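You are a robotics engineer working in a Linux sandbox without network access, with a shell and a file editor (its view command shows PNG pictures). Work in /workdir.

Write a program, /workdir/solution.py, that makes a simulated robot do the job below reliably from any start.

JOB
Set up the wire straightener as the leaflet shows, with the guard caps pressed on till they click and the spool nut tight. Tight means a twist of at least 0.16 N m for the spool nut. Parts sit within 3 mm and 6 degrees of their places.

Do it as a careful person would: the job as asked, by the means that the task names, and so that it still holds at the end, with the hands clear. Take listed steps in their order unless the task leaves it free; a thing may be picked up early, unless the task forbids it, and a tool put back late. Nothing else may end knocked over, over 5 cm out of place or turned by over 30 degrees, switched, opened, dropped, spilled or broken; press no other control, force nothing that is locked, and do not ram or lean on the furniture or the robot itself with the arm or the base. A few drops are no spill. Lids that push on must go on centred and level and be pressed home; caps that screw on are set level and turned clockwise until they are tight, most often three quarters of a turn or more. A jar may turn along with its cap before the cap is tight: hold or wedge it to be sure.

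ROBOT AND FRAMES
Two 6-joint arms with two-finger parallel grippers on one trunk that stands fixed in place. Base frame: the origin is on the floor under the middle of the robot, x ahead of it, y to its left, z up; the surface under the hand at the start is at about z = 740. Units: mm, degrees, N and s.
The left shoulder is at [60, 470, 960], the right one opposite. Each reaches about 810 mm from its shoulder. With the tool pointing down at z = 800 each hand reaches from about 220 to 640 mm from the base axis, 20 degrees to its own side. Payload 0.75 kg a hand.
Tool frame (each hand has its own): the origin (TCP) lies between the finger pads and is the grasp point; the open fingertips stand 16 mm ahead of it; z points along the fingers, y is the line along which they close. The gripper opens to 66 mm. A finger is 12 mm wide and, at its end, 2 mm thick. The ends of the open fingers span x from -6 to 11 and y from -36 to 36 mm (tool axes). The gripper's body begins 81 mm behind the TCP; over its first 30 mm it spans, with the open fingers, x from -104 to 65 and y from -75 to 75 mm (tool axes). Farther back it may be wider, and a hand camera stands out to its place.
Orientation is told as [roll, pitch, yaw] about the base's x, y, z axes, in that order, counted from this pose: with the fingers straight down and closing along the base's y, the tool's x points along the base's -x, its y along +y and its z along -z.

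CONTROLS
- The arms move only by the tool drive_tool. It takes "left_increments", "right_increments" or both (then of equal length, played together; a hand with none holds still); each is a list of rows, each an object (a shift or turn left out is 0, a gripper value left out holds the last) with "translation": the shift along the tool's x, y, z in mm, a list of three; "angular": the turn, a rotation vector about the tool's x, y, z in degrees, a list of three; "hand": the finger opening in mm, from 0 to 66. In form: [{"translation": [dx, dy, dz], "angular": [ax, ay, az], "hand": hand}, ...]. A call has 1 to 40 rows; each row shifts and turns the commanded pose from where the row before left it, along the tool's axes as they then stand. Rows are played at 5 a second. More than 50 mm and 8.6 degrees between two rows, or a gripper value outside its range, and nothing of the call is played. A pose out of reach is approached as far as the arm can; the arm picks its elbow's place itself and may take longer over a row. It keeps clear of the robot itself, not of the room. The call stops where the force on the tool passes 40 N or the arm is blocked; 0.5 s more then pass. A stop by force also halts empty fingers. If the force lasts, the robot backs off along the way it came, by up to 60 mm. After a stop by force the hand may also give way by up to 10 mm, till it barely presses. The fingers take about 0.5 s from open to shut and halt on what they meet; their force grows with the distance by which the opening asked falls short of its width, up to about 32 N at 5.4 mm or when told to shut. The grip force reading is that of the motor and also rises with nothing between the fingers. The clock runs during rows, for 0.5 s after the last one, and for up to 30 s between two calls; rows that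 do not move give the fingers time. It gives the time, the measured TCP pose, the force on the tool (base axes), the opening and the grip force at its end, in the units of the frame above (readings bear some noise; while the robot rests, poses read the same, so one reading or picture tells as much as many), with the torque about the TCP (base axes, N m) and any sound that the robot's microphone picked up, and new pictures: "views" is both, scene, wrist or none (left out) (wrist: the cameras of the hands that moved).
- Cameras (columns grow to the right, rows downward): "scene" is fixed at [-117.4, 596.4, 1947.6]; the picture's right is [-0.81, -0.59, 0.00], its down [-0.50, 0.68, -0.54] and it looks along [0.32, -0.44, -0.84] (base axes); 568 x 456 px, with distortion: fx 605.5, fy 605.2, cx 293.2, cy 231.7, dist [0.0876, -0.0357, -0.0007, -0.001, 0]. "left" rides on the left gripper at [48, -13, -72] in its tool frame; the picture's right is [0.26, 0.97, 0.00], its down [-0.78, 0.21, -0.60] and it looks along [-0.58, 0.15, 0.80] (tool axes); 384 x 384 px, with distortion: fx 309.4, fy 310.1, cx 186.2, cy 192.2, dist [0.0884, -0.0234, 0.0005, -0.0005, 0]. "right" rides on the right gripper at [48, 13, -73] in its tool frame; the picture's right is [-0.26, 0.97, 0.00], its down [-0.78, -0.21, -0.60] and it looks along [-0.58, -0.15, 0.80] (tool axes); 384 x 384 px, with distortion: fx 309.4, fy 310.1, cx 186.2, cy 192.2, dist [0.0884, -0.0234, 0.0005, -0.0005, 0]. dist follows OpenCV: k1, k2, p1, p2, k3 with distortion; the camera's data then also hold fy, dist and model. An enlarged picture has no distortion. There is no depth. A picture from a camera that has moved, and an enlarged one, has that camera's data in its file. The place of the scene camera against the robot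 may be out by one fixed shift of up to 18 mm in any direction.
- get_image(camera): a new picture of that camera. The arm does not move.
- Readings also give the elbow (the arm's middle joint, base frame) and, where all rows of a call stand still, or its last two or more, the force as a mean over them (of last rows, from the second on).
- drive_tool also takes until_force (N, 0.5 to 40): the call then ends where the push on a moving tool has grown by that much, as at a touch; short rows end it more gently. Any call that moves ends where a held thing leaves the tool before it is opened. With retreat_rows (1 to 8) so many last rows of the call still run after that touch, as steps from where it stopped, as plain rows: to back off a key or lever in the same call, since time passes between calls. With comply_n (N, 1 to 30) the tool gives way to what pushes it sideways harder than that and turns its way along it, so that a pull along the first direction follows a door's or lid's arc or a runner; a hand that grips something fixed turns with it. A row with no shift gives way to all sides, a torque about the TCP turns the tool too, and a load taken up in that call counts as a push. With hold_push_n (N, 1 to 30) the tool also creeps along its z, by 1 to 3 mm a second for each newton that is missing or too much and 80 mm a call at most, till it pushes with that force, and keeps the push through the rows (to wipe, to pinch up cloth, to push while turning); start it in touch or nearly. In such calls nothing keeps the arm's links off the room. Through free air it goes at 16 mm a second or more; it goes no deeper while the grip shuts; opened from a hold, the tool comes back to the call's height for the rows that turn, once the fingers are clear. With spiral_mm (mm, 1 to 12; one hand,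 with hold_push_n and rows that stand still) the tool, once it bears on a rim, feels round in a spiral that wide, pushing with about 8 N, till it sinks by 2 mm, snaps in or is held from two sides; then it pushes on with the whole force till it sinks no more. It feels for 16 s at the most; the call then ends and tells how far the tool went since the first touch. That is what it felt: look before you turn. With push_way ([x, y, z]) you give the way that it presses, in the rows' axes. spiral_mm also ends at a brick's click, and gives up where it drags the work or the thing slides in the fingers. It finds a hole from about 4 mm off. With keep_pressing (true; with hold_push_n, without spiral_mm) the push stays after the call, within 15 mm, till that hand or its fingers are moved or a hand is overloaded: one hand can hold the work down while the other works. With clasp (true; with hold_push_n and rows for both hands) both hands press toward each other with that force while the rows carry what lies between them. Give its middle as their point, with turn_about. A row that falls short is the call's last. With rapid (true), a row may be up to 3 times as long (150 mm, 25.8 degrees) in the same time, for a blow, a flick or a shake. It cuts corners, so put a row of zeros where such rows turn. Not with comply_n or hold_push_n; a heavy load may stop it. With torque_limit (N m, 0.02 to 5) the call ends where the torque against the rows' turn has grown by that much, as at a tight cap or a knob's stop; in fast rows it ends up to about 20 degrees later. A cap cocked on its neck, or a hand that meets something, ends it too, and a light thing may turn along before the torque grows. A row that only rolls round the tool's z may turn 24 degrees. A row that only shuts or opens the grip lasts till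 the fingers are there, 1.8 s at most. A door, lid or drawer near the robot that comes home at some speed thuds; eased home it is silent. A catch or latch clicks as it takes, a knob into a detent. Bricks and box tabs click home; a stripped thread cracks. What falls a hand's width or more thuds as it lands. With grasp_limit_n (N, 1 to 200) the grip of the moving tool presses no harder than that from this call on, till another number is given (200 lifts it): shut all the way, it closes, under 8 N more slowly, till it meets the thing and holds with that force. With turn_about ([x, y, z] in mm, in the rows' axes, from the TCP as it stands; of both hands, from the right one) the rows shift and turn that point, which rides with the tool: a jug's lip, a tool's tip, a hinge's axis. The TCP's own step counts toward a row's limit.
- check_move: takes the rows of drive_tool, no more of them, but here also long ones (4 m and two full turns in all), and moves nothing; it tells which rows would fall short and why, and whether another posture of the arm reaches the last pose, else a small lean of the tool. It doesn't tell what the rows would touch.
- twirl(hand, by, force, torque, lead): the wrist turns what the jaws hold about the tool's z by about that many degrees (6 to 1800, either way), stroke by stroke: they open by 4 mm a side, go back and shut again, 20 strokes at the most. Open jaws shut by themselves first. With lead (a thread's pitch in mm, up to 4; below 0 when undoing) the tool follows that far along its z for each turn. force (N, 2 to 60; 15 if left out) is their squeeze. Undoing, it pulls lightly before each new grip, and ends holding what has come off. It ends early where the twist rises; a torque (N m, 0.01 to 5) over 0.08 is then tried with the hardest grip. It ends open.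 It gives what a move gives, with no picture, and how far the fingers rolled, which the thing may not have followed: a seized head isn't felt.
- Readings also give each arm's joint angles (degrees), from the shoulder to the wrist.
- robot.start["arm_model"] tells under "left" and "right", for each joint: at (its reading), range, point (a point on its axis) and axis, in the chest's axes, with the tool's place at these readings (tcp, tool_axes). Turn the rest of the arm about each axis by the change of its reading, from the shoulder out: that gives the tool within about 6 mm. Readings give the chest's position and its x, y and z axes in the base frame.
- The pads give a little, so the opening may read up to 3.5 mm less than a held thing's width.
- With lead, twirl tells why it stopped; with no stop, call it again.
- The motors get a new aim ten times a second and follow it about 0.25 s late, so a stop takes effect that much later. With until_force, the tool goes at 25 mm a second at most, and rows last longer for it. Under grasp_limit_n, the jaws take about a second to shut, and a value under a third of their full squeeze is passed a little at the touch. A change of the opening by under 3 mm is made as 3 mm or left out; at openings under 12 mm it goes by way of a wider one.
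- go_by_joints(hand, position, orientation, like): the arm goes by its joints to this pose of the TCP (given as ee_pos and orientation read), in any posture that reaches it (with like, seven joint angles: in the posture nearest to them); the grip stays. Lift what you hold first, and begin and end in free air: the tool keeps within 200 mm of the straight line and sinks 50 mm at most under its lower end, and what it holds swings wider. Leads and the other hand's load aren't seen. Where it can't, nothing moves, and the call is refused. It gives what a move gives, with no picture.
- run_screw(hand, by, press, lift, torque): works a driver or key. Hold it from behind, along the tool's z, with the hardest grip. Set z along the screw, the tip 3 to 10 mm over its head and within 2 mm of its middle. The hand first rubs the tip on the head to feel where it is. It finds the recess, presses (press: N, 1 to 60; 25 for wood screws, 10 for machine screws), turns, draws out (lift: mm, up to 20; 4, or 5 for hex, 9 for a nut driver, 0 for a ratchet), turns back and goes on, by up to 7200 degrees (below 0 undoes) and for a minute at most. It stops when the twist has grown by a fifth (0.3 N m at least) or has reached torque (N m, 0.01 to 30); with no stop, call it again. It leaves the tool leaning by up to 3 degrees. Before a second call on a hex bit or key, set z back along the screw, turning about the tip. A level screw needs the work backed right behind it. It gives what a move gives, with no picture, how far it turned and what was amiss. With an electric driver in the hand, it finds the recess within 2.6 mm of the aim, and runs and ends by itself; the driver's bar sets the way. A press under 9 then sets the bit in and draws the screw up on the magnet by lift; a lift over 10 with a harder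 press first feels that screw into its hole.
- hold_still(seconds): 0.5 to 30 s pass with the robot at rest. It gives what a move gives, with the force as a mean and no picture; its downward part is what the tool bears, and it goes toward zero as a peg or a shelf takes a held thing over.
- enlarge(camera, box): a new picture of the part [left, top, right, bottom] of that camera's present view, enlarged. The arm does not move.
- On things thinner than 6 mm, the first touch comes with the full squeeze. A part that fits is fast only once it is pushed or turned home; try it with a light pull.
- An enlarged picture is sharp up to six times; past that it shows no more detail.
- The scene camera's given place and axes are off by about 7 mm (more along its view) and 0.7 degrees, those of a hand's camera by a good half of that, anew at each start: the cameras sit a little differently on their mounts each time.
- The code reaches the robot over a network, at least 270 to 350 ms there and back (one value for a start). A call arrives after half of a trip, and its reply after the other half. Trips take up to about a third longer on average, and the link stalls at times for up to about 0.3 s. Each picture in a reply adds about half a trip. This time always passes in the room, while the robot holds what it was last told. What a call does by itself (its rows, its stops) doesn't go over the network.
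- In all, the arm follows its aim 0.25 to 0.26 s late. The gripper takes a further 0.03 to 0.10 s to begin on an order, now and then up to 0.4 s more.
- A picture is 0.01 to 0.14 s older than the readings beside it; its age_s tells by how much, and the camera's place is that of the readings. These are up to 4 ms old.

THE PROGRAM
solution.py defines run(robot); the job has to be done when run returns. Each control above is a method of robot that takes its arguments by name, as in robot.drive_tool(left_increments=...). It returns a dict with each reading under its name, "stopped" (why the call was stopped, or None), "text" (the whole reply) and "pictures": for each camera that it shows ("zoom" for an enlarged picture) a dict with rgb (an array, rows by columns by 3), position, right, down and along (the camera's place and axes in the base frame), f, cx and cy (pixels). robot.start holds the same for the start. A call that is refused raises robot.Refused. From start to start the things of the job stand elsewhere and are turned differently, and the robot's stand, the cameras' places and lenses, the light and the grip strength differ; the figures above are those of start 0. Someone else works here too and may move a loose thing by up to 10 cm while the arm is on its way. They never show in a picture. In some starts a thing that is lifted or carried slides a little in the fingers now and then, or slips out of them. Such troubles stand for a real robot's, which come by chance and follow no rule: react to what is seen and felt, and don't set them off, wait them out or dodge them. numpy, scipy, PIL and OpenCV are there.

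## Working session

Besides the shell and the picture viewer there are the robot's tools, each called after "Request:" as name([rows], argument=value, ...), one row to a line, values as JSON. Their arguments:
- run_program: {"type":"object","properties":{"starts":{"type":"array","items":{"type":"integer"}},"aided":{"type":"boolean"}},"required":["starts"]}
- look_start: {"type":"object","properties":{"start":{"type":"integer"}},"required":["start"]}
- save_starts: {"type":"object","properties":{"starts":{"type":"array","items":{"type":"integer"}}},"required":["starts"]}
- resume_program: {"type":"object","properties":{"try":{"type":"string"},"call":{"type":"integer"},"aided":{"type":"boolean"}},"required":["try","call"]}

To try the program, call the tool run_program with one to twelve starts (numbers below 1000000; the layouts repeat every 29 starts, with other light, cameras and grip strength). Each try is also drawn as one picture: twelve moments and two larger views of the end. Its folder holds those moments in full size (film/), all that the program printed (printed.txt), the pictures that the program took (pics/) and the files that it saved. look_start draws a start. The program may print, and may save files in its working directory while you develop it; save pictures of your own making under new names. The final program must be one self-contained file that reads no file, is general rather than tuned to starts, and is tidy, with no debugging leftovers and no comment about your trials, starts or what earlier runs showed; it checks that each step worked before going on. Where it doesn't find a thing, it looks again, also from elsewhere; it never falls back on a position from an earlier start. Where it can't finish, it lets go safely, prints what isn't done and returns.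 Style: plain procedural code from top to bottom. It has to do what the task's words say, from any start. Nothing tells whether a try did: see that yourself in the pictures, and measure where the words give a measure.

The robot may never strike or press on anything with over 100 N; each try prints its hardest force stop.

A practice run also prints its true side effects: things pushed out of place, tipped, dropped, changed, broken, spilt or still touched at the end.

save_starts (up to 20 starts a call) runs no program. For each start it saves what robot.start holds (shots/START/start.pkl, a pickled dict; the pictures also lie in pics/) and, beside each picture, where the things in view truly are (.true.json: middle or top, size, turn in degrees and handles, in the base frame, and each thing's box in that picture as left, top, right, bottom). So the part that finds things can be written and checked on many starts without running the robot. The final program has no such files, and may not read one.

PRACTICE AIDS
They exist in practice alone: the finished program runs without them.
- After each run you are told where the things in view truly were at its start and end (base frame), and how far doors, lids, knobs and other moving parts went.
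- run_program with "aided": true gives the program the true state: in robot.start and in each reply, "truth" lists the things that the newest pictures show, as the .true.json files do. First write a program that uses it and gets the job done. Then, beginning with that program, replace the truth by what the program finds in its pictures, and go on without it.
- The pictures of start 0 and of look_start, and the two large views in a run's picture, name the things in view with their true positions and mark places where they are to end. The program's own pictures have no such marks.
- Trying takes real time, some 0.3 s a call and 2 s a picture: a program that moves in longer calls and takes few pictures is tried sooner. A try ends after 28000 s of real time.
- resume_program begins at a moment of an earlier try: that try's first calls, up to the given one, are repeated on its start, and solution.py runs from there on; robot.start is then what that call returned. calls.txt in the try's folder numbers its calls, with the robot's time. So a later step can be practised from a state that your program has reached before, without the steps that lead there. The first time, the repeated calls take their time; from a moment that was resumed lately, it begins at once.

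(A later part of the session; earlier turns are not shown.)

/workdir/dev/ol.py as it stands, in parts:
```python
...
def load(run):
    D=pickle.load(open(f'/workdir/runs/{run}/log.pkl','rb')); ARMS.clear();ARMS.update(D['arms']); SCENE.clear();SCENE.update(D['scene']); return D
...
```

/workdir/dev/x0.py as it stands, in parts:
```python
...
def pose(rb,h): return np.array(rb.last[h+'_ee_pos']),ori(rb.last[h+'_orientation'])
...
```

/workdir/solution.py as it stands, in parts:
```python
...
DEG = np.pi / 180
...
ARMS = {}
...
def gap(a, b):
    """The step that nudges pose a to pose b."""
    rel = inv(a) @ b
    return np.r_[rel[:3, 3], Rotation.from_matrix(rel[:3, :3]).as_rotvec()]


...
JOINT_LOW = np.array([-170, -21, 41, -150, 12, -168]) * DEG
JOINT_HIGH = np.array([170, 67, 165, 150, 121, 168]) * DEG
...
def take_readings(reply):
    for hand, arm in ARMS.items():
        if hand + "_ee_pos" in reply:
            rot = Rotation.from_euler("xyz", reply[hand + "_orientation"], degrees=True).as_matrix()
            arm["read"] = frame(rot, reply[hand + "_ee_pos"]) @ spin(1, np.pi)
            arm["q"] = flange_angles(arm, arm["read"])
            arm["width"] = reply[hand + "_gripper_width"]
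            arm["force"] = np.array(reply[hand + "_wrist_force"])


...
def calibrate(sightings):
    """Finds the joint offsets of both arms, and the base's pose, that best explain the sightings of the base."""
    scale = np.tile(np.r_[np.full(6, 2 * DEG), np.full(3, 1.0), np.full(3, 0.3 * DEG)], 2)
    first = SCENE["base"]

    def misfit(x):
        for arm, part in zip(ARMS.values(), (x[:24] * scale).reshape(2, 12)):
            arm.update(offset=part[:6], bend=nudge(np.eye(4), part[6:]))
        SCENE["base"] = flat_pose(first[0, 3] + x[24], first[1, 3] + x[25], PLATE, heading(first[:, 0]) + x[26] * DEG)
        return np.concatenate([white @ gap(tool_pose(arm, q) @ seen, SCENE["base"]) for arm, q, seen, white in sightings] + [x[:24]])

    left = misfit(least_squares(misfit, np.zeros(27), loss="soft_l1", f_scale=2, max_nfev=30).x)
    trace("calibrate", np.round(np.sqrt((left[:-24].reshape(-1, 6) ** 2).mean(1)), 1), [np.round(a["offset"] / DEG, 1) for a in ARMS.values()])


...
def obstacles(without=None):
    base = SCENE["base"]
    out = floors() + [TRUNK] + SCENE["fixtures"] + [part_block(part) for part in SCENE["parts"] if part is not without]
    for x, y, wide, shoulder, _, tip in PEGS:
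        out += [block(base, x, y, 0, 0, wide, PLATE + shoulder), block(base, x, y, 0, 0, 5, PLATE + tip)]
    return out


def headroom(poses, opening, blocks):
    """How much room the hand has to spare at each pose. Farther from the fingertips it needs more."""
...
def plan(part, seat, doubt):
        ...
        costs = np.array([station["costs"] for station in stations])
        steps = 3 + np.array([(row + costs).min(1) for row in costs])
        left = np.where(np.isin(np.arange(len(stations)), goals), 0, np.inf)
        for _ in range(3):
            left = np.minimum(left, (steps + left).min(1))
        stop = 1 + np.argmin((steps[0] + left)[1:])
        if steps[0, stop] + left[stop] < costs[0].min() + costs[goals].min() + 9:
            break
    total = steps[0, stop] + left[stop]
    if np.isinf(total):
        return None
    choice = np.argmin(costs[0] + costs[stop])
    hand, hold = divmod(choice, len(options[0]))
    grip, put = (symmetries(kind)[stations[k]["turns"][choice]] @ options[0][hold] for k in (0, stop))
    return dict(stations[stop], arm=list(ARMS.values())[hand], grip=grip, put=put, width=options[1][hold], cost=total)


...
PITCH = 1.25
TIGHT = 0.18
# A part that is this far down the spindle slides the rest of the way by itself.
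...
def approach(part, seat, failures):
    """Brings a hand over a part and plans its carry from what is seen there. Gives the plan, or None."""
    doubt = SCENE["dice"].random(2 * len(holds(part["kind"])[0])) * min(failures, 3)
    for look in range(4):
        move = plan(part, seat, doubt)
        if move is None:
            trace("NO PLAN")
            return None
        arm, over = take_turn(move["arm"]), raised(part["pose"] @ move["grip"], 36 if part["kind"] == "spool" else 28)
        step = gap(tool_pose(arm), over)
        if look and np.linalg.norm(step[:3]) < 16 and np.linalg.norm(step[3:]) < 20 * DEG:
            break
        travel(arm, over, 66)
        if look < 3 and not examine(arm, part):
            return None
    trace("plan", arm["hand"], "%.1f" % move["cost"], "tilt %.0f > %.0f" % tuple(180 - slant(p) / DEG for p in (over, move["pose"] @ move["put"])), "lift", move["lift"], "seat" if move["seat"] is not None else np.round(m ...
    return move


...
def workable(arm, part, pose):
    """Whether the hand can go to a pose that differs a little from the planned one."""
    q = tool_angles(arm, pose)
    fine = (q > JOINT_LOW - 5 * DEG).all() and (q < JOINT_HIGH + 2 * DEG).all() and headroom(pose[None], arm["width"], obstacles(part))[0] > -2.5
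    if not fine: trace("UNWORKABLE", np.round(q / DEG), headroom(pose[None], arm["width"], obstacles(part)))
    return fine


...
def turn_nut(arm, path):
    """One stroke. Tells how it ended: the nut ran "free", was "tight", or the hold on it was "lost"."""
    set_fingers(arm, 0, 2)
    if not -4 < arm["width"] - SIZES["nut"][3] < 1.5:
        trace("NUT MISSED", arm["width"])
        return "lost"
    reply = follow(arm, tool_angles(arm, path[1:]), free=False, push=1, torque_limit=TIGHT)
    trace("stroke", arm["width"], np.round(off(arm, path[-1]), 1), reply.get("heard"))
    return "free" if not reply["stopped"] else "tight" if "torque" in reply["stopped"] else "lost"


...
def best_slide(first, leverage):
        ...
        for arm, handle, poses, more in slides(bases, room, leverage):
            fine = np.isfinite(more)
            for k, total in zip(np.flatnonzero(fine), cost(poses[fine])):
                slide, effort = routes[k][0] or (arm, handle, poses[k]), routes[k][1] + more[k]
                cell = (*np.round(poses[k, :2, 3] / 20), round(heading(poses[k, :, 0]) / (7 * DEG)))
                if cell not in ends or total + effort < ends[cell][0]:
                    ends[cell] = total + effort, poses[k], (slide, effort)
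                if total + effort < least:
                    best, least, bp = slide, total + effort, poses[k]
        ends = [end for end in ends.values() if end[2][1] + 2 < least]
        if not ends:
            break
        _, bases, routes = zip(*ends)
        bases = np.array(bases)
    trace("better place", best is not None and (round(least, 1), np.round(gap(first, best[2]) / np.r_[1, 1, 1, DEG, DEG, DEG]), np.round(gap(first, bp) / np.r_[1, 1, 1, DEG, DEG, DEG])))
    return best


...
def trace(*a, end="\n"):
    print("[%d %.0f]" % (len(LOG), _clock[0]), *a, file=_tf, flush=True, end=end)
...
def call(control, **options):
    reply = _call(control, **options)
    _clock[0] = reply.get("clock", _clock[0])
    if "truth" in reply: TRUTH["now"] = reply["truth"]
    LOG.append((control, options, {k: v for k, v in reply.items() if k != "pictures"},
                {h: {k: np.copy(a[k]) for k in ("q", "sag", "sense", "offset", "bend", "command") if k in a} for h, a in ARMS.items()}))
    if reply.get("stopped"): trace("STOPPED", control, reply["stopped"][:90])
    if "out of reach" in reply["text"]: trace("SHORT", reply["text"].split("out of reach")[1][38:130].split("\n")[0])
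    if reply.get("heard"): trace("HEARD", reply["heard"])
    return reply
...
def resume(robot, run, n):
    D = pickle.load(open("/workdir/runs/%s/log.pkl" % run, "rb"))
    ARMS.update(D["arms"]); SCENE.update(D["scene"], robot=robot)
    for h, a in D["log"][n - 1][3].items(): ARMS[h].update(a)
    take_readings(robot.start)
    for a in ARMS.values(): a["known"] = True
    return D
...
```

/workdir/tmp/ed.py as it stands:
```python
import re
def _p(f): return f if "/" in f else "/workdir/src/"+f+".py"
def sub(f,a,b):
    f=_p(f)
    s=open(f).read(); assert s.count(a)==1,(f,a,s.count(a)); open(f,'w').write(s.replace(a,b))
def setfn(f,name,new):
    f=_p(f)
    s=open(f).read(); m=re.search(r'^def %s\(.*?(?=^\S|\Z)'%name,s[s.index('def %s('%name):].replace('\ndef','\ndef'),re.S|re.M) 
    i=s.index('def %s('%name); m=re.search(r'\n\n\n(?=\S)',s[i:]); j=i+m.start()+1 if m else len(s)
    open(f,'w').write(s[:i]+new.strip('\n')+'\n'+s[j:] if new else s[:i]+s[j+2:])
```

Request:
resume_program(try="029_start229", call=480, aided=true)

```text
start 229: the program ran to its end; ended at 1278 s after 188 calls; force stops 0; side effects: none; picture: runs/031_start229/film.png
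truly, at the start (base frame, mm): straightener base middle [364.0, -7.0, 779.0], turned 94.0 degrees; brake ring middle [513.0, 444.0, 750.0], turned -78.0 degrees; wire spool middle [439.0, 354.0, 766.0], turned 33.0 degrees; brass roller middle [385.0, -180.0, 750.0], turned 6.0 degrees; nylon roller middle [303.0, -386.0, 750.0], turned -97.0 degrees; brass roller middle [454.0, -237.0, 758.0], turned 162.0 degrees; brass roller middle [383.0, -438.0, 758.0], turned -46.0 degrees; roller guard middle [525.0, -320.0, 764.0], turned -90.0 degrees; wire guide middle [370.0, 290.0, 773.0], turned -90.0 degrees; wire guide middle [370.0, 225.0, 773.0], turned -90.0 degrees; spool nut middle [542.0, 240.0, 757.0], turned 169.0 degrees; guard cap middle [403.0, 234.0, 757.0], turned -111.0 degrees; guard cap middle [315.0, 251.0, 748.0], turned -122.0 degrees; spool board middle [445.0, 310.0, 751.0], turned -90.0 degrees; straightener leaflet middle [744.0, 37.0, 873.0], turned -107.0 degrees; roller board middle [445.0, -320.0, 750.0], turned -90.0 degrees
truly, at the end (base frame, mm): straightener base middle [364.0, -7.0, 779.0], turned 94.0 degrees; wire spool middle [371.0, -132.0, 786.0], turned 150.0 degrees; brass roller middle [354.0, -19.0, 781.0], turned -108.0 degrees; brass roller middle [349.0, 68.0, 781.0], turned 172.0 degrees; brass roller middle [352.0, 25.0, 781.0], turned 25.0 degrees; roller guard middle [362.0, 25.0, 794.0], turned -87.0 degrees; wire guide middle [355.0, 135.0, 769.0], turned -86.0 degrees; wire guide middle [368.0, -79.0, 769.0], turned -86.0 degrees; spool nut middle [372.0, -132.0, 812.0], turned 141.0 degrees; guard cap middle [375.0, 98.0, 806.0], turned -162.0 degrees; guard cap middle [348.0, -48.0, 806.0], turned 34.0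 degrees; spool board middle [444.0, 310.0, 751.0], turned -90.0 degrees; roller board middle [445.0, -320.0, 750.0], turned -90.0 degrees
gripped 27.9 141.0
0.07/27.9 0.25/27.9 0.30/27.9 tool -133.5 nut 141
0.15/27.9 0.19/27.9 0.17/27.7 tool -136.9 nut 141
0.22/27.6 0.03/27.4 0.01/27.4 tool -139.6 nut 141
0.03/27.3 0.02/27.2 -0.02/27.2 tool -142.9 nut 141
0.17/27.0 -0.01/26.7 -0.07/26.7 tool -145.9 nut 141
-0.07/26.5 -0.06/26.5 -0.06/26.2 tool -149.0 nut 141
0.00/26.2 0.01/26.0 0.08/26.0 tool -150.7 nut 141
0.16/25.9 0.22/25.9 0.40/25.9 tool -151.5 nut 141
0.48/25.9 0.57/25.9 0.56/26.0 tool -152.9 nut 141
0.60/26.0 0.70/26.0 0.68/26.2 tool -154.7 nut 141
0.83/26.3 0.78/26.5 0.66/26.7 tool -158.3 nut 141
0.64/26.7 0.69/26.9 0.69/27.0 tool -160.4 nut 141
0.55/27.2 0.61/27.2 0.52/27.4 tool -163.9 nut 141
0.64/27.4 0.49/27.4 0.54/27.4 tool -166.2 nut 141
0.46/27.6 0.54/27.6 0.54/27.7 tool -169.5 nut 141
0.46/27.7 0.38/27.9 0.50/27.9 tool -171.9 nut 141
0.41/27.9 0.15/27.4 0.25/27.4 tool -176.5 nut 141
0.27/27.4 0.31/27.4 0.11/26.6 tool 179.9 nut 141
0.10/26.5 0.07/26.5 0.13/26.2 tool 177.6 nut 141
0.16/26.2 0.23/26.0 0.15/26.0 tool 175.3 nut 141
0.22/25.9 0.15/25.8 0.22/25.8 tool 172.9 nut 141
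0.22/25.6 0.23/25.5 0.27/25.5 tool 170.7 nut 141
0.30/25.3 0.36/25.3 0.33/25.3 tool 168.6 nut 141
0.31/25.3 0.41/25.3 0.37/25.3 tool 166.0 nut 141
0.42/25.3 0.17/25.1 0.27/25.1 tool 162.5 nut 141
```

```bash
cd /workdir; cp -r src tmp/src_029; cat > tmp/e1.py <<'EOF'
import sys; sys.path.insert(0,'/workdir/tmp')
from ed import *
sub('h_act','TIGHT = 0.18','TIGHT = 0.22')
sub('h_act','''    fine = (q > JOINT_LOW - 5 * DEG).all() and (q < JOINT_HIGH + 2 * DEG).all() and headroom(pose[None], arm["width"], obstacles(part))[0] > -2.5
    if not fine: trace("UNWORKABLE", np.round(q / DEG), headroom(pose[None], arm["width"], obstacles(part)))
    return fine
''','''    in_range = (q > JOINT_LOW - 5 * DEG).all() and (q < JOINT_HIGH + 2 * DEG).all()
    return in_range and headroom(pose[None], arm["width"], obstacles(part))[0] > -2.5
''')
sub('e_calib','''    left = misfit(least_squares(misfit, np.zeros(27), loss="soft_l1", f_scale=2, max_nfev=30).x)
    trace("calibrate", np.round(np.sqrt((left[:-24].reshape(-1, 6) ** 2).mean(1)), 1), [''','''    misfit(least_squares(misfit, np.zeros(27), loss="soft_l1", f_scale=2, max_nfev=30).x)
    trace("calibrate", [''')
sub('i_base','best, least, bp = slide, total + effort, poses[k]','best, least = slide, total + effort')
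sub('i_base',''', np.round(gap(first, bp) / np.r_[1, 1, 1, DEG, DEG, DEG])))''','))')
sub('d_arm','''            arm["force"] = np.array(reply[hand + "_wrist_force"])
''','')
sub('y_dev','''    if "truth" in reply''','''    for h, a in ARMS.items(): a["force"] = np.array(reply.get(h + "_wrist_force", a.get("force", [0, 0, 0])))
    if "truth" in reply''')
sub('g_plan',''', width=options[1][hold], cost=total)''',''', width=options[1][hold])''')
sub('g_plan','''    total = steps[0, stop] + left[stop]
    if np.isinf(total):''','''    if np.isinf(steps[0, stop] + left[stop]):''')
sub('h_act','''"%.1f" % move["cost"], ''','')
EOF
./py tmp/e1.py; cat > final.py <<'EOF'
"""Builds the final solution.py from src/, without the trace lines."""
import glob, re
text = "".join(open(f).read() for f in sorted(glob.glob("/workdir/src/[a-x]_*.py")))
text = re.sub(r"^ *trace\(.*\n", "", text, flags=re.M)
assert "trace" not in text
open("/workdir/solution.py", "w").write(text)
EOF
python final.py; python -m pyflakes solution.py; wc solution.py; awk 'length>130' solution.py | wc -l; awk 'length>120' solution.py | wc -l;  awk 'length>130 {print NR": "$0}' solution.py; python -c "import black" ; python -c "import pycodestyle"; python -c "import pyflakes"
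```

```text
 1807 12483 89856 solution.py
46
98
59:     return np.asarray(pts, float) @ np.swapaxes(pose[..., :3, :3], -1, -2) + (pose[:3, 3] if pose.ndim == 2 else pose[:, None, :3, 3])
185:                 rows.append(line_edge(a + sign * half * UP, b + sign * half * UP, out + sign * UP, ANY if inner else tint, step, 0.3 if inner else 1))
260:     power = edge_strength(pic, uv[:, None] + steps[:, None] * normal[:, None], normal, rows[:, 9:12]) * sample(pic["gain"], uv[:, None])
300:     blur = {k: cv2.GaussianBlur(pic[k] * (pic["gain"] * pic["free"])[..., None], (0, 0), pitch * 0.7) * pitch for k in ("gx", "gy")}
339: SIZES = {"brass roller": (11, -9, 9, 22, 0), "nylon roller": (11, -9, 9, 22, 0), "cap": (9, -8, 8, 18, 2), "ring": (20, -5, 5, 40, 0),
389:     drums = [(*pose[:2, 3], SIZES[kind][0] + 2, pose[2, 3] + SIZES[kind][1] - 2, pose[2, 3] + SIZES[kind][2] + 2) for kind, pose in seated if kind != "guard"]
434:     for xs, half, z in (((30, 66), 32, -64), ((-25, 25), 75, -81), ((-104, -65), 45, -97), ((-135, -45, 60), 50, -150), ((-55, 55), 55, -210)):
556:         arm["known"] &= np.linalg.norm(tool_pose(arm)[:3, 3] - tool_pose(arm, last)[:3, 3]) < 12 and np.abs(arm["sag"]).max() < 1.1 * DEG
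603:     length = np.r_[0, np.cumsum(np.maximum(np.linalg.norm(moves, axis=1) / 30, np.abs(np.diff(path, axis=0)).max(1) / (6 * DEG)) + 1e-6)]
696:     fits = [fit(views, seek(*view, np.eye(4), 36, scales=(0.86, 0.93, 1, 1.07, 1.14)), [4, 4, 6, 0.005, 0.005, 0.005], 9, np.eye(4))
713:         return np.concatenate([white @ gap(tool_pose(arm, q) @ seen, SCENE["base"]) for arm, q, seen, white in sightings] + [x[:24]])
739:     patches = sorted((np.float32(pts) for pts in patches if pts[:, 0].mean() < 800 and abs(pts[:, 1].mean()) < 350), key=len, reverse=True)
749:     guesses = [flat_pose(x, y, PLATE, yaw + flip) @ shift(along, 0, 0) for flip in (0, np.pi) for along in ({-spare, 0, spare} if spare > 12 else {0})]
750:     fits = [fit([(pic, base_edges)], seek(pic, base_edges, guess, 24, (-4, -2, 0, 2, 4), (0.94, 1, 1.06)), [20, 20, 20, 0.1, 0.1, 0.1], 9)
800:         for end, swing, pitch, distance in ((0, -65, 25, 210), (0, 0, 5, 230), (0, 65, 25, 210), (1, 25, 50, 200), (1, -25, 40, 260), (0, 0, 55, 190)):
826: LEANS = {"brass roller": (30, 90), "nylon roller": (30, 90), "cap": (30, 90, 150), "ring": (22,), "spool": (14, 90), "nut": (20, 50, 160)}
852:     return ([block(board, 0, 0, 120, 120, 0, BOARD) for board in SCENE["boards"]] + [block(SCENE["base"], 0, 0, 160, 45, 0, PLATE)])
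904:         score = 2 * cv2.boxFilter(turned, -1, (114, 114), normalize=False) - cv2.boxFilter(turned, -1, (124, 124), normalize=False)
928:     _, labels, stats, _ = cv2.connectedComponentsWithStats(cv2.morphologyEx(np.uint8(paper), cv2.MORPH_OPEN, np.ones((4, 4), np.uint8)))
945:         small = np.uint8(cv2.resize(np.where(pic["free"] > 0, tone, np.median(tone[pic["free"] > 0])), (48, 48), interpolation=cv2.INTER_AREA) * 40)
947:         mask = (tone > 0.28) & (yellow < 0.2) if kind == "nylon roller" else (tone < -0.6) & (yellow < 0.35) & (yellow > -0.2) & (red > -0.2)
973:             found.append({"place": place, "whole": whole, "spread": ground(pic, uv, height), "low": ground(pic, uv.mean(0), BOARD)})
1006:         flat = [resting(kind, spin(2, yaw) @ spin(1, np.pi / 2), blob["low"]) @ shift(0, 0, -13) for yaw in np.arange(18) * 20 * DEG]
1010:         yaws = np.arange(0, 180 if kind in EITHER_WAY_UP else 360, 22.5) if lean == 90 else np.arange(0, 360, 45 if lean > 20 else 72)
1018:     cv2.fillConvexPoly(shape, cv2.convexHull(np.int32(project(pic, carry(pose, part_points(kind)[:30 if kind == "guide" else None])))), 1)
1031:         found = fit([(pic, model)], seek(pic, model, pose, reach), np.r_[6, 6, 6, 0.012 + 0.2 * (np.abs(pose[2, :3]) if level else np.ones(3))], 12)
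1032:         found["worth"] = found["score"] + 0.2 * overlap(pic, mask, kind, found["pose"]) + 0.2 * np.log(np.clip(found["count"], 1, 150) / 100) + 0.15 * level
1053:     return sorted((part for part in SCENE["parts"] if part["kind"] == kind and part["seat"] is None), key=lambda part: -part["worth"])
1062:             outlines = [cv2.convexHull(np.float32(project(view, carry(part["pose"], part_points(part["kind"]))))) for part in SCENE["parts"]]
1068:             part = max((read_part(alike, pic, guesses(alike, blob)) for alike in (BRASS if kind in BRASS else [kind])), key=lambda part: part["worth"])
1079:         for arm, kinds in zip(ARMS.values(), (("spool", "ring", "guide", "nut", "cap"), ("guard", "brass roller", "nylon roller"))):
1083:                 pics.append(scan(arm, kinds, lambda spot: y > 100 < spot[1] * arm["side"] and spot[0] < SCENE["base"][0, 3] + 230))
1125: # how far above its seat a part meets its peg or slot, and the heights to which it may be lowered before it is let go, pressed or turned
1205:     stations = [{"pose": grounded(part), "seat": None, "lift": 0}] + [{"pose": base @ seat, "seat": seat, "lift": lift} for lift in lifts]
1215:                 both = [grip_costs(arm, part, shift(0, 0, station["lift"]) @ station["pose"], rise, options, tilt) for arm in ARMS.values()]
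1217:                 wobbly = kind == "guide" and station["seat"] is None and station is not stations[0] and station["pose"][2, 2] > 0.9
1280:     hook = shift(*middle(guard) + 47 * across - (3 + 3 * on_rails) * UP) @ hand_pose(heading(across), 36 * DEG) @ shift(-7.7, 0, -16.3)
1347:         start = seek(pic, model, tool @ shift(PAD, 0, 10) @ spin(1, twist * DEG) @ shift(-PAD, 0, -10) @ move["held"], pic["f"] / 12)
1414:     for k, spot in enumerate(((0, 0), (0, 1.8), (0, -1.8), (1.6, 0), (-1.6, 0), (1.4, 2.6), (-1.4, 2.6), (-1.4, -2.6), (1.4, -2.6))):
1496:     poses = [resting(kind, flat_pose(0, 0, 0, heading(move["pose"][:, 0]) + yaw * DEG), spot) for spot in free_spots(part) for yaw in (0, -45, 45)]
1506:     pic, model = snap(arm, carry(seated, UP * (np.mean(heights) + 16 * (part["kind"] == "guide"))), SIZES[part["kind"]][0] * 1.2 + 14), part_model(part["kind"])
1572:         poses = shift(0, 0, 3) @ hand_pose(outward(arm, middle(nut)) + np.arange(120, -121, -6) * DEG, tilt * DEG) @ shift(-PAD, 0, 4.5 - 16.3)
1583:     """Looks from a pose over the nut how far it has yet to go down. Where it isn't seen, the base is located anew for a second look."""
1656:     beyond = [(np.min(spans([(*place, HAND)]), 0) - 600) / (30 if place == SPINDLE else 50) for place in SLOTS + POSTS + [SPINDLE]]
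1668:     return np.min([room] + [level_gap(outline, [one]).min((1, 2)) for one in things if level_gap(SCENE["base"][:3, 3], [one]) < 300], 0)
1766:          + [("brass roller", shift(x, y, 21.8)) for x, y in BACK_PINS] + [("nylon roller", shift(x, y, 21.8)) for x, y in FRONT_PINS]
python3.13: No module named pyflakes
Traceback (most recent call last):
  File "<string>", line 1, in <module>
    import black
ModuleNotFoundError: No module named 'black'
Traceback (most recent call last):
  File "<string>", line 1, in <module>
    import pycodestyle
ModuleNotFoundError: No module named 'pycodestyle'
Traceback (most recent call last):
  File "<string>", line 1, in <module>
    import pyflakes
ModuleNotFoundError: No module named 'pyflakes'
```

```bash
cd /workdir; awk 'length>120 && length<=130 {print NR": "$0}' solution.py; ls runs/029_start210 runs/029_start210/pics | head -20; cat runs/029_start210/pics/$(ls runs/029_start210/pics | grep zoom | grep json | head -1) | tr -d ' \n'; ls shots | head -40 | tr '\n' ' '
```

```text
121:     return [line_edge((x + (a - b) * hx, y + (b + a) * hy, z), (x + (a + b) * hx, y + (b - a) * hy, z), (a, b, 0), tint, step)
168:             rows.append(line_edge(out * a[0] + UP * a[1], out * b[0] + UP * b[1], out, ANY, 8 * profile[:, 0].max() / n))
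195:     return {"rgb": img, "f": f, "c": np.array(centre, float), "camera": camera, "free": np.ones(img.shape[:2], np.uint8),
218:     out = cv2.remap(img, np.float32(uv).reshape(-1, uv.shape[-2], 2), None, cv2.INTER_LINEAR, borderMode=cv2.BORDER_REPLICATE)
262:     worth = (mid >= power[:, :-2]) * (mid > power[:, 2:]) * mid / (mid + 8) * np.exp(-0.5 * (steps[1:-1] / (1.3 * reach)) ** 2)
284:             pull = slope.T * trust * weight / (1 + ((offset - slope @ step) / (width * radius)) ** 2) ** 2 / (0.5 * radius) ** 2
322: ROLLER = [(4.2, -9), (10.6, -9), (11, -8.6), (11, -1.16), (10, 0), (11, 1.16), (11, 8.6), (10.6, 9), (4.2, 9)], (1, 3, 5, 7)
340:          "spool": (27, -17, 17, 54, 4), "nut": (14.2, -8, 8, 28.4, 3), "guide": (9, -11, 33, 18, 18), "guard": (88, -3, 3, 56, 0)}
375:     return np.array([(x, y, z) for x in (-4, 4) for y, z in GUIDE_OUTLINE] + [(x, y, -11) for x in (-2.5, 2.5) for y in (-6, 6)])
401:         guard[:, :9] = np.hstack([carry(pose, guard[:, :3]), guard[:, 3:6] @ pose[:3, :3].T, guard[:, 6:9] @ pose[:3, :3].T])
460:     elbow = np.arccos(np.clip(((wrist ** 2).sum(-1) - UPPER_ARM ** 2 - FOREARM ** 2) / (2 * UPPER_ARM * FOREARM), -1, 1))
538:         call("go_by_joints", hand=arm["hand"], position=command[:3, 3].tolist(), orientation=angles.tolist(), like=like.tolist())
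555:         arm["sag"] = np.clip(arm["sag"] + np.clip(0.6 * (last - arm["q"]), -0.6 * DEG, 0.6 * DEG), -1.2 * DEG, 1.2 * DEG)
646:     SCENE.update(robot=robot, sounds=[], boards=[], fixtures=[], parts=[], base=None, load=None, dice=np.random.default_rng(0))
649:         ARMS[hand] = {"hand": hand, "side": side, "shoulder": np.round(shoulder), "offset": np.zeros(6), "bend": np.eye(4),
655:         arm.update(mount=inv(arm["read"]) @ frame(axes, shot["position"]), f=shot["f"], c=np.array([shot["cx"], shot["cy"]]))
684:     """Takes an empty hand to where its camera sees the target from the shoulder's side, pitch degrees off the vertical."""
719:     """What one fit of the base tells: the joint readings, its pose in the tool's frame, and the weights of its errors."""
799:         ends = sorted((carry(SCENE["base"], (x, 0, 0)) for x in (-70, 70)), key=lambda p: np.linalg.norm(p - arm["shoulder"]))
913:     """Finds the boards with their rack and rails, the leaflet, and the bare table. Tells whether both boards were seen."""
970:         shaped = area > 1 and short < 100 if kind == "guard" else 0.3 < area < 3 and short > 0.4 * width and long < 2.6 * width
978:     """The place, if any, where a picture shows a level disc like the spool's flange, which may shine in any shade of grey."""
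986:     gx, gy = (sample(cv2.GaussianBlur(pic[k] * (pic["gain"] * pic["free"])[..., None], (0, 0), 1.5), rim) for k in ("gx", "gy"))
1063:             near = [part for part, outline in zip(SCENE["parts"], outlines) if cv2.pointPolygonTest(outline, uv, True) > -5]
1080:             for x, y, tilt in ((330, 380, -15), (470, 380, -15), (470, 180, -15), (330, 180, -15), (280, 40, -15), (400, 0, 0)):
1126: ENTRY = {"guide": (11, [0]), "brass roller": (17.9, [0, 4, 8]), "nylon roller": (17.9, [0, 4, 8]), "guard": (16, [0, 4]),
1136:     """The holds on a part, with its width and a cost for each. Where the hand leans, the depth is that of the higher finger."""
1139:         places = [(shift(x, 0, -(width / 2 + FINGER_GAP) * np.tan(abs(lean) * DEG)), lean, width, abs(x) / 25 + abs(lean) / 4)
1147:     options = [(place @ spin(0, lean * DEG) @ hand_pose(0, tilt * DEG) @ shift(-PAD, 0, depth - 16.3), across, cost + shallow)
1166:                           + ((np.pi - slant(poses[use])) / (tilt * DEG)) ** 2 + (q[:, 3] / 60) ** 2 + (q[:, 5] / 150) ** 2
1186:             chosen.append(spots[np.argmin(rank + sum(999 * (np.linalg.norm(spots - spot, axis=1) < 55) for spot in chosen))])
1214:                 rise, tilt = (30, 40) if station["seat"] is None else (entry + 15 - station["lift"], 16 if kind == "cap" else 32)
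1237:     return any(other is not part and other["seat"] is not None and np.allclose(other["seat"], seat) for other in SCENE["parts"])
1404:             reply = straight(arm, raised(goal, max(lift, height - 8 - 2 * max(0, entry - 6 - height))), pace=5, free=False)
1457:         if np.linalg.norm(off(arm, raised(goal, entry + 15))) > 10 or not workable(arm, part, raised(goal, move["lift"])):
1499:     set_down(arm, part, move, [poses[best] @ symmetries(kind)[int(turns[best])]] * int(np.isfinite(costs[best])) + [move["from"]])
1507:     fits = [fit([(pic, model)], raised(seated, height), [0.7, 0.7, 3, 0.03, 0.03, 0.02], pic["f"] / 50) for height in heights]
1515:     """Checks that a part that was let go has come to sit on its seat, from elsewhere too. The nut need only be on its thread."""
1569:     """The tool's poses, in the base's frame from the nut's middle, for the longest clockwise stroke with little tilt."""
1574:         good = reachable(arm, seated) & reachable(arm, raised(seated, 25)) & (headroom(seated, 39, obstacles(nut)) > 0.5)
1597:     """Turns the nut down in strokes until it sits on the spool and has twice held out against more than enough twist."""
1640: # An arm can slide the base only toward its own shoulder or away from it, and only with leverage; a push needs more of it.
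1647:     """How hard the seats are to reach with the base at each of these poses. Guides and guard can only be held in a few planes,
1648:     and the posts are in the way of some. It helps if one hand reaches both slots, so that a guide can change hands in one."""
1651:         return [(np.linalg.norm(way, axis=2) + 900 * np.maximum(0, heading(way) + 2 * DEG - SWING)).min(1) for way in ways]
1653:     guide = hand_pose(np.array([[0], [90], [180], [270]]) * DEG, np.array([0, 24, 36, 48]) * DEG)[..., :3, 2].reshape(-1, 3)
1654:     guard = (spin(0, np.array([[-5], [5]]) * DEG) @ hand_pose(0, np.array([-30, 0, 30]) * DEG))[..., :3, 2].reshape(-1, 3)
1672:     """Where bases get to when a hand pulls or pushes a peg: the arm, the peg, the poses, and the effort of getting to each."""
1684:                     effort = np.maximum(effort, np.where(possible, 1.5 + (step < 0) + np.maximum(far - 708, 0) / 2.5, np.inf))
1689:     """The first of a few slides that make the seats much easier to reach and keep the base near its first pose; or None."""
1772:     """Does the leaflet's steps in order and strikes each off the list once it is done. Tells whether the nut ended tight."""
1779:     steps[:2] = sorted(steps[:2], key=lambda step: -np.linalg.norm((SCENE["base"] @ step[1])[:3, 3] - ARMS["left"]["shoulder"]))
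runs/029_start210:
calls.txt
film
film.png
log.pkl
pics
printed.txt
solution.py
trace.txt

runs/029_start210/pics:
000_left.json
000_left.png
000_right.json
000_right.png
000_scene.json
000_scene.png
008_zoom.json
008_zoom.png
011_zoom.json
{"position":[434.5,366.4,959.2],"right":[-0.2481,0.9676,0.0468],"down":[0.8729,0.2023,0.4439],"along":[0.42,0.151,-0.8949],"f":318.4,"cx":186.2,"cy":192.3,"age_s":0.021}0 1 10 11 12 13 14 15 16 17 18 19 2 20 21 22 23 24 25 26 27 28 29 3 30 31 32 33 34 35 36 37 38 39 4 5 6 7 8 9 
```

Request:
save_starts(starts=[210,220,211,208,221,227])

```text
shots/210: start.pkl, pics/000_scene.true.json, pics/000_right.true.json, pics/000_left.true.json
shots/220: start.pkl, pics/000_scene.true.json, pics/000_right.true.json, pics/000_left.true.json
shots/211: start.pkl, pics/000_scene.true.json, pics/000_right.true.json, pics/000_left.true.json
shots/208: start.pkl, pics/000_scene.true.json, pics/000_right.true.json, pics/000_left.true.json
shots/221: start.pkl, pics/000_scene.true.json, pics/000_right.true.json, pics/000_left.true.json
shots/227: start.pkl, pics/000_scene.true.json, pics/000_right.true.json, pics/000_left.true.json
```

```bash
cd /workdir; cat > dev/replay.py <<'EOF'
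"""replay.py FILE RUN_startS : feeds a logged run to a program and compares its calls."""
import sys, pickle, importlib.util, numpy as np, time
from PIL import Image
file, run = sys.argv[1:3]
D = pickle.load(open("/workdir/runs/%s/log.pkl" % run, "rb"))
PICS = {p["call"]: p for p in D["pics"]}
def flat(o):
    if isinstance(o, dict): return [x for k in sorted(o) if k != "torque_limit" for x in flat(o[k])]
    if isinstance(o, (list, tuple)): return [x for v in o for x in flat(v)]
    return [0.0 if isinstance(o, str) else float(o)]
class Stop(BaseException): pass
class Robot:
    class Refused(Exception): pass
    start = pickle.load(open("/workdir/shots/%s/start.pkl" % run.split("start")[1], "rb"))
    n = 0; worst = 0
    def __getattr__(self, name):
        def f(**o):
            c, opt, reply, _ = D["log"][Robot.n]; Robot.n += 1
            a, b = flat(o), flat(opt)
            if c != name or len(a) != len(b) or np.abs(np.subtract(a, b)).max() > 0.3:
                print(run, "DIVERGED at", Robot.n, name, c, len(a), len(b), len(a) == len(b) and np.abs(np.subtract(a, b)).max()); raise Stop
            Robot.worst = max(Robot.worst, np.abs(np.subtract(a, b)).max())
            if name == "enlarge":
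                p = PICS[Robot.n]
                reply = dict(reply, pictures={"zoom": dict(rgb=np.array(Image.open("/workdir/runs/%s/pics/%03d_zoom.png" % (run, Robot.n)).convert("RGB")), f=p["f"], cx=p["c"][0], cy=p["c"][1])})
            return reply
        return f
spec = importlib.util.spec_from_file_location("s", file); m = importlib.util.module_from_spec(spec); spec.loader.exec_module(m)
t = time.time()
try: m.run(Robot())
except Stop: pass
print(run, "calls", Robot.n, "of", len(D["log"]), "worst", Robot.worst, "%.0f s" % (time.time() - t))
EOF
nproc; cp solution.py tmp/final_a.py; python dev/replay.py tmp/final_a.py 029_start210
```

```text
2Traceback (most recent call last):
  File "/workdir/dev/replay.py", line 30, in <module>
    try: m.run(Robot())
         ~~~~~^^^^^^^^^
  File "/workdir/tmp/final_a.py", line 1799, in run
    tight = assemble(robot, steps)
  File "/workdir/tmp/final_a.py", line 1774, in assemble
    if not learn_arms() or not survey():
           ~~~~~~~~~~^^
  File "/workdir/tmp/final_a.py", line 789, in learn_arms
    if find_mount(arm):
       ~~~~~~~~~~^^^^^
  File "/workdir/tmp/final_a.py", line 693, in find_mount
    pic = snap(arm, fingers=False)
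  File "/workdir/tmp/final_a.py", line 634, in snap
    zoom = call("enlarge", camera=arm["hand"], box=box)["pictures"]["zoom"]
           ~~~~^^^^^^^^^^^^^^^^^^^^^^^^^^^^^^^^^^^^^^^^
  File "/workdir/tmp/final_a.py", line 493, in call
    reply = getattr(SCENE["robot"], control)(**options)
  File "/workdir/dev/replay.py", line 25, in f
    reply = dict(reply, pictures={"zoom": dict(rgb=np.array(Image.open("/workdir/runs/%s/pics/%03d_zoom.png" % (run, Robot.n)).convert("RGB")), f=p["f"], cx=p["c"][0], cy=p["c"][1])})
                                                            ~~~~~~~~~~^^^^^^^^^^^^^^^^^^^^^^^^^^^^^^^^^^^^^^^^^^^^^^^^^^^^^^^^
    fp = builtins.open(filename, "rb")
FileNotFoundError: [Errno 2] No such file or directory: '/workdir/runs/029_start210/pics/007_zoom.png'
```

```bash
cd /workdir; ls runs/029_start210/pics | grep png | head -12 | tr '\n' ' '; ls runs/029_start210/pics | grep -c zoom.png; head -16 runs/029_start210/calls.txt; python - <<'EOF'
import pickle
D=pickle.load(open('/workdir/runs/029_start210/log.pkl','rb')); print(len(D['pics']),[p['call'] for p in D['pics']][:12])
EOF
```

```text
000_left.png 000_right.png 000_scene.png 008_zoom.png 011_zoom.png 013_zoom.png 016_zoom.png 018_zoom.png 021_zoom.png 024_zoom.png 026_zoom.png 029_zoom.png 132
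1 0.9 s go_by_joints
2 1.9 s go_by_joints
3 4.7 s drive_tool
4 7.6 s drive_tool
5 10.2 s drive_tool
6 12.0 s drive_tool
7 12.4 s enlarge
8 14.6 s drive_tool
9 14.9 s enlarge
10 16.7 s drive_tool
11 17.1 s enlarge
12 21.2 s drive_tool
13 21.6 s enlarge
14 26.2 s drive_tool
15 26.5 s enlarge
16 30.5 s drive_tool
132 [7, 9, 11, 13, 15, 17, 19, 21, 23, 25, 29, 31]
```

```bash
cd /workdir; python - <<'EOF'
s=open('dev/replay.py').read()
s=s.replace('PICS = {p["call"]: p for p in D["pics"]}','import glob\nPICS = {p["call"]: dict(p, file=f) for p, f in zip(D["pics"], sorted(glob.glob("/workdir/runs/%s/pics/*_zoom.png" % run)))}')
s=s.replace('"/workdir/runs/%s/pics/%03d_zoom.png" % (run, Robot.n)','p["file"]')
open('dev/replay.py','w').write(s)
EOF
python dev/replay.py tmp/final_a.py 029_start210
```

```text
The wire straightener is set up.
029_start210 calls 617 of 617 worst 0 98 s
```

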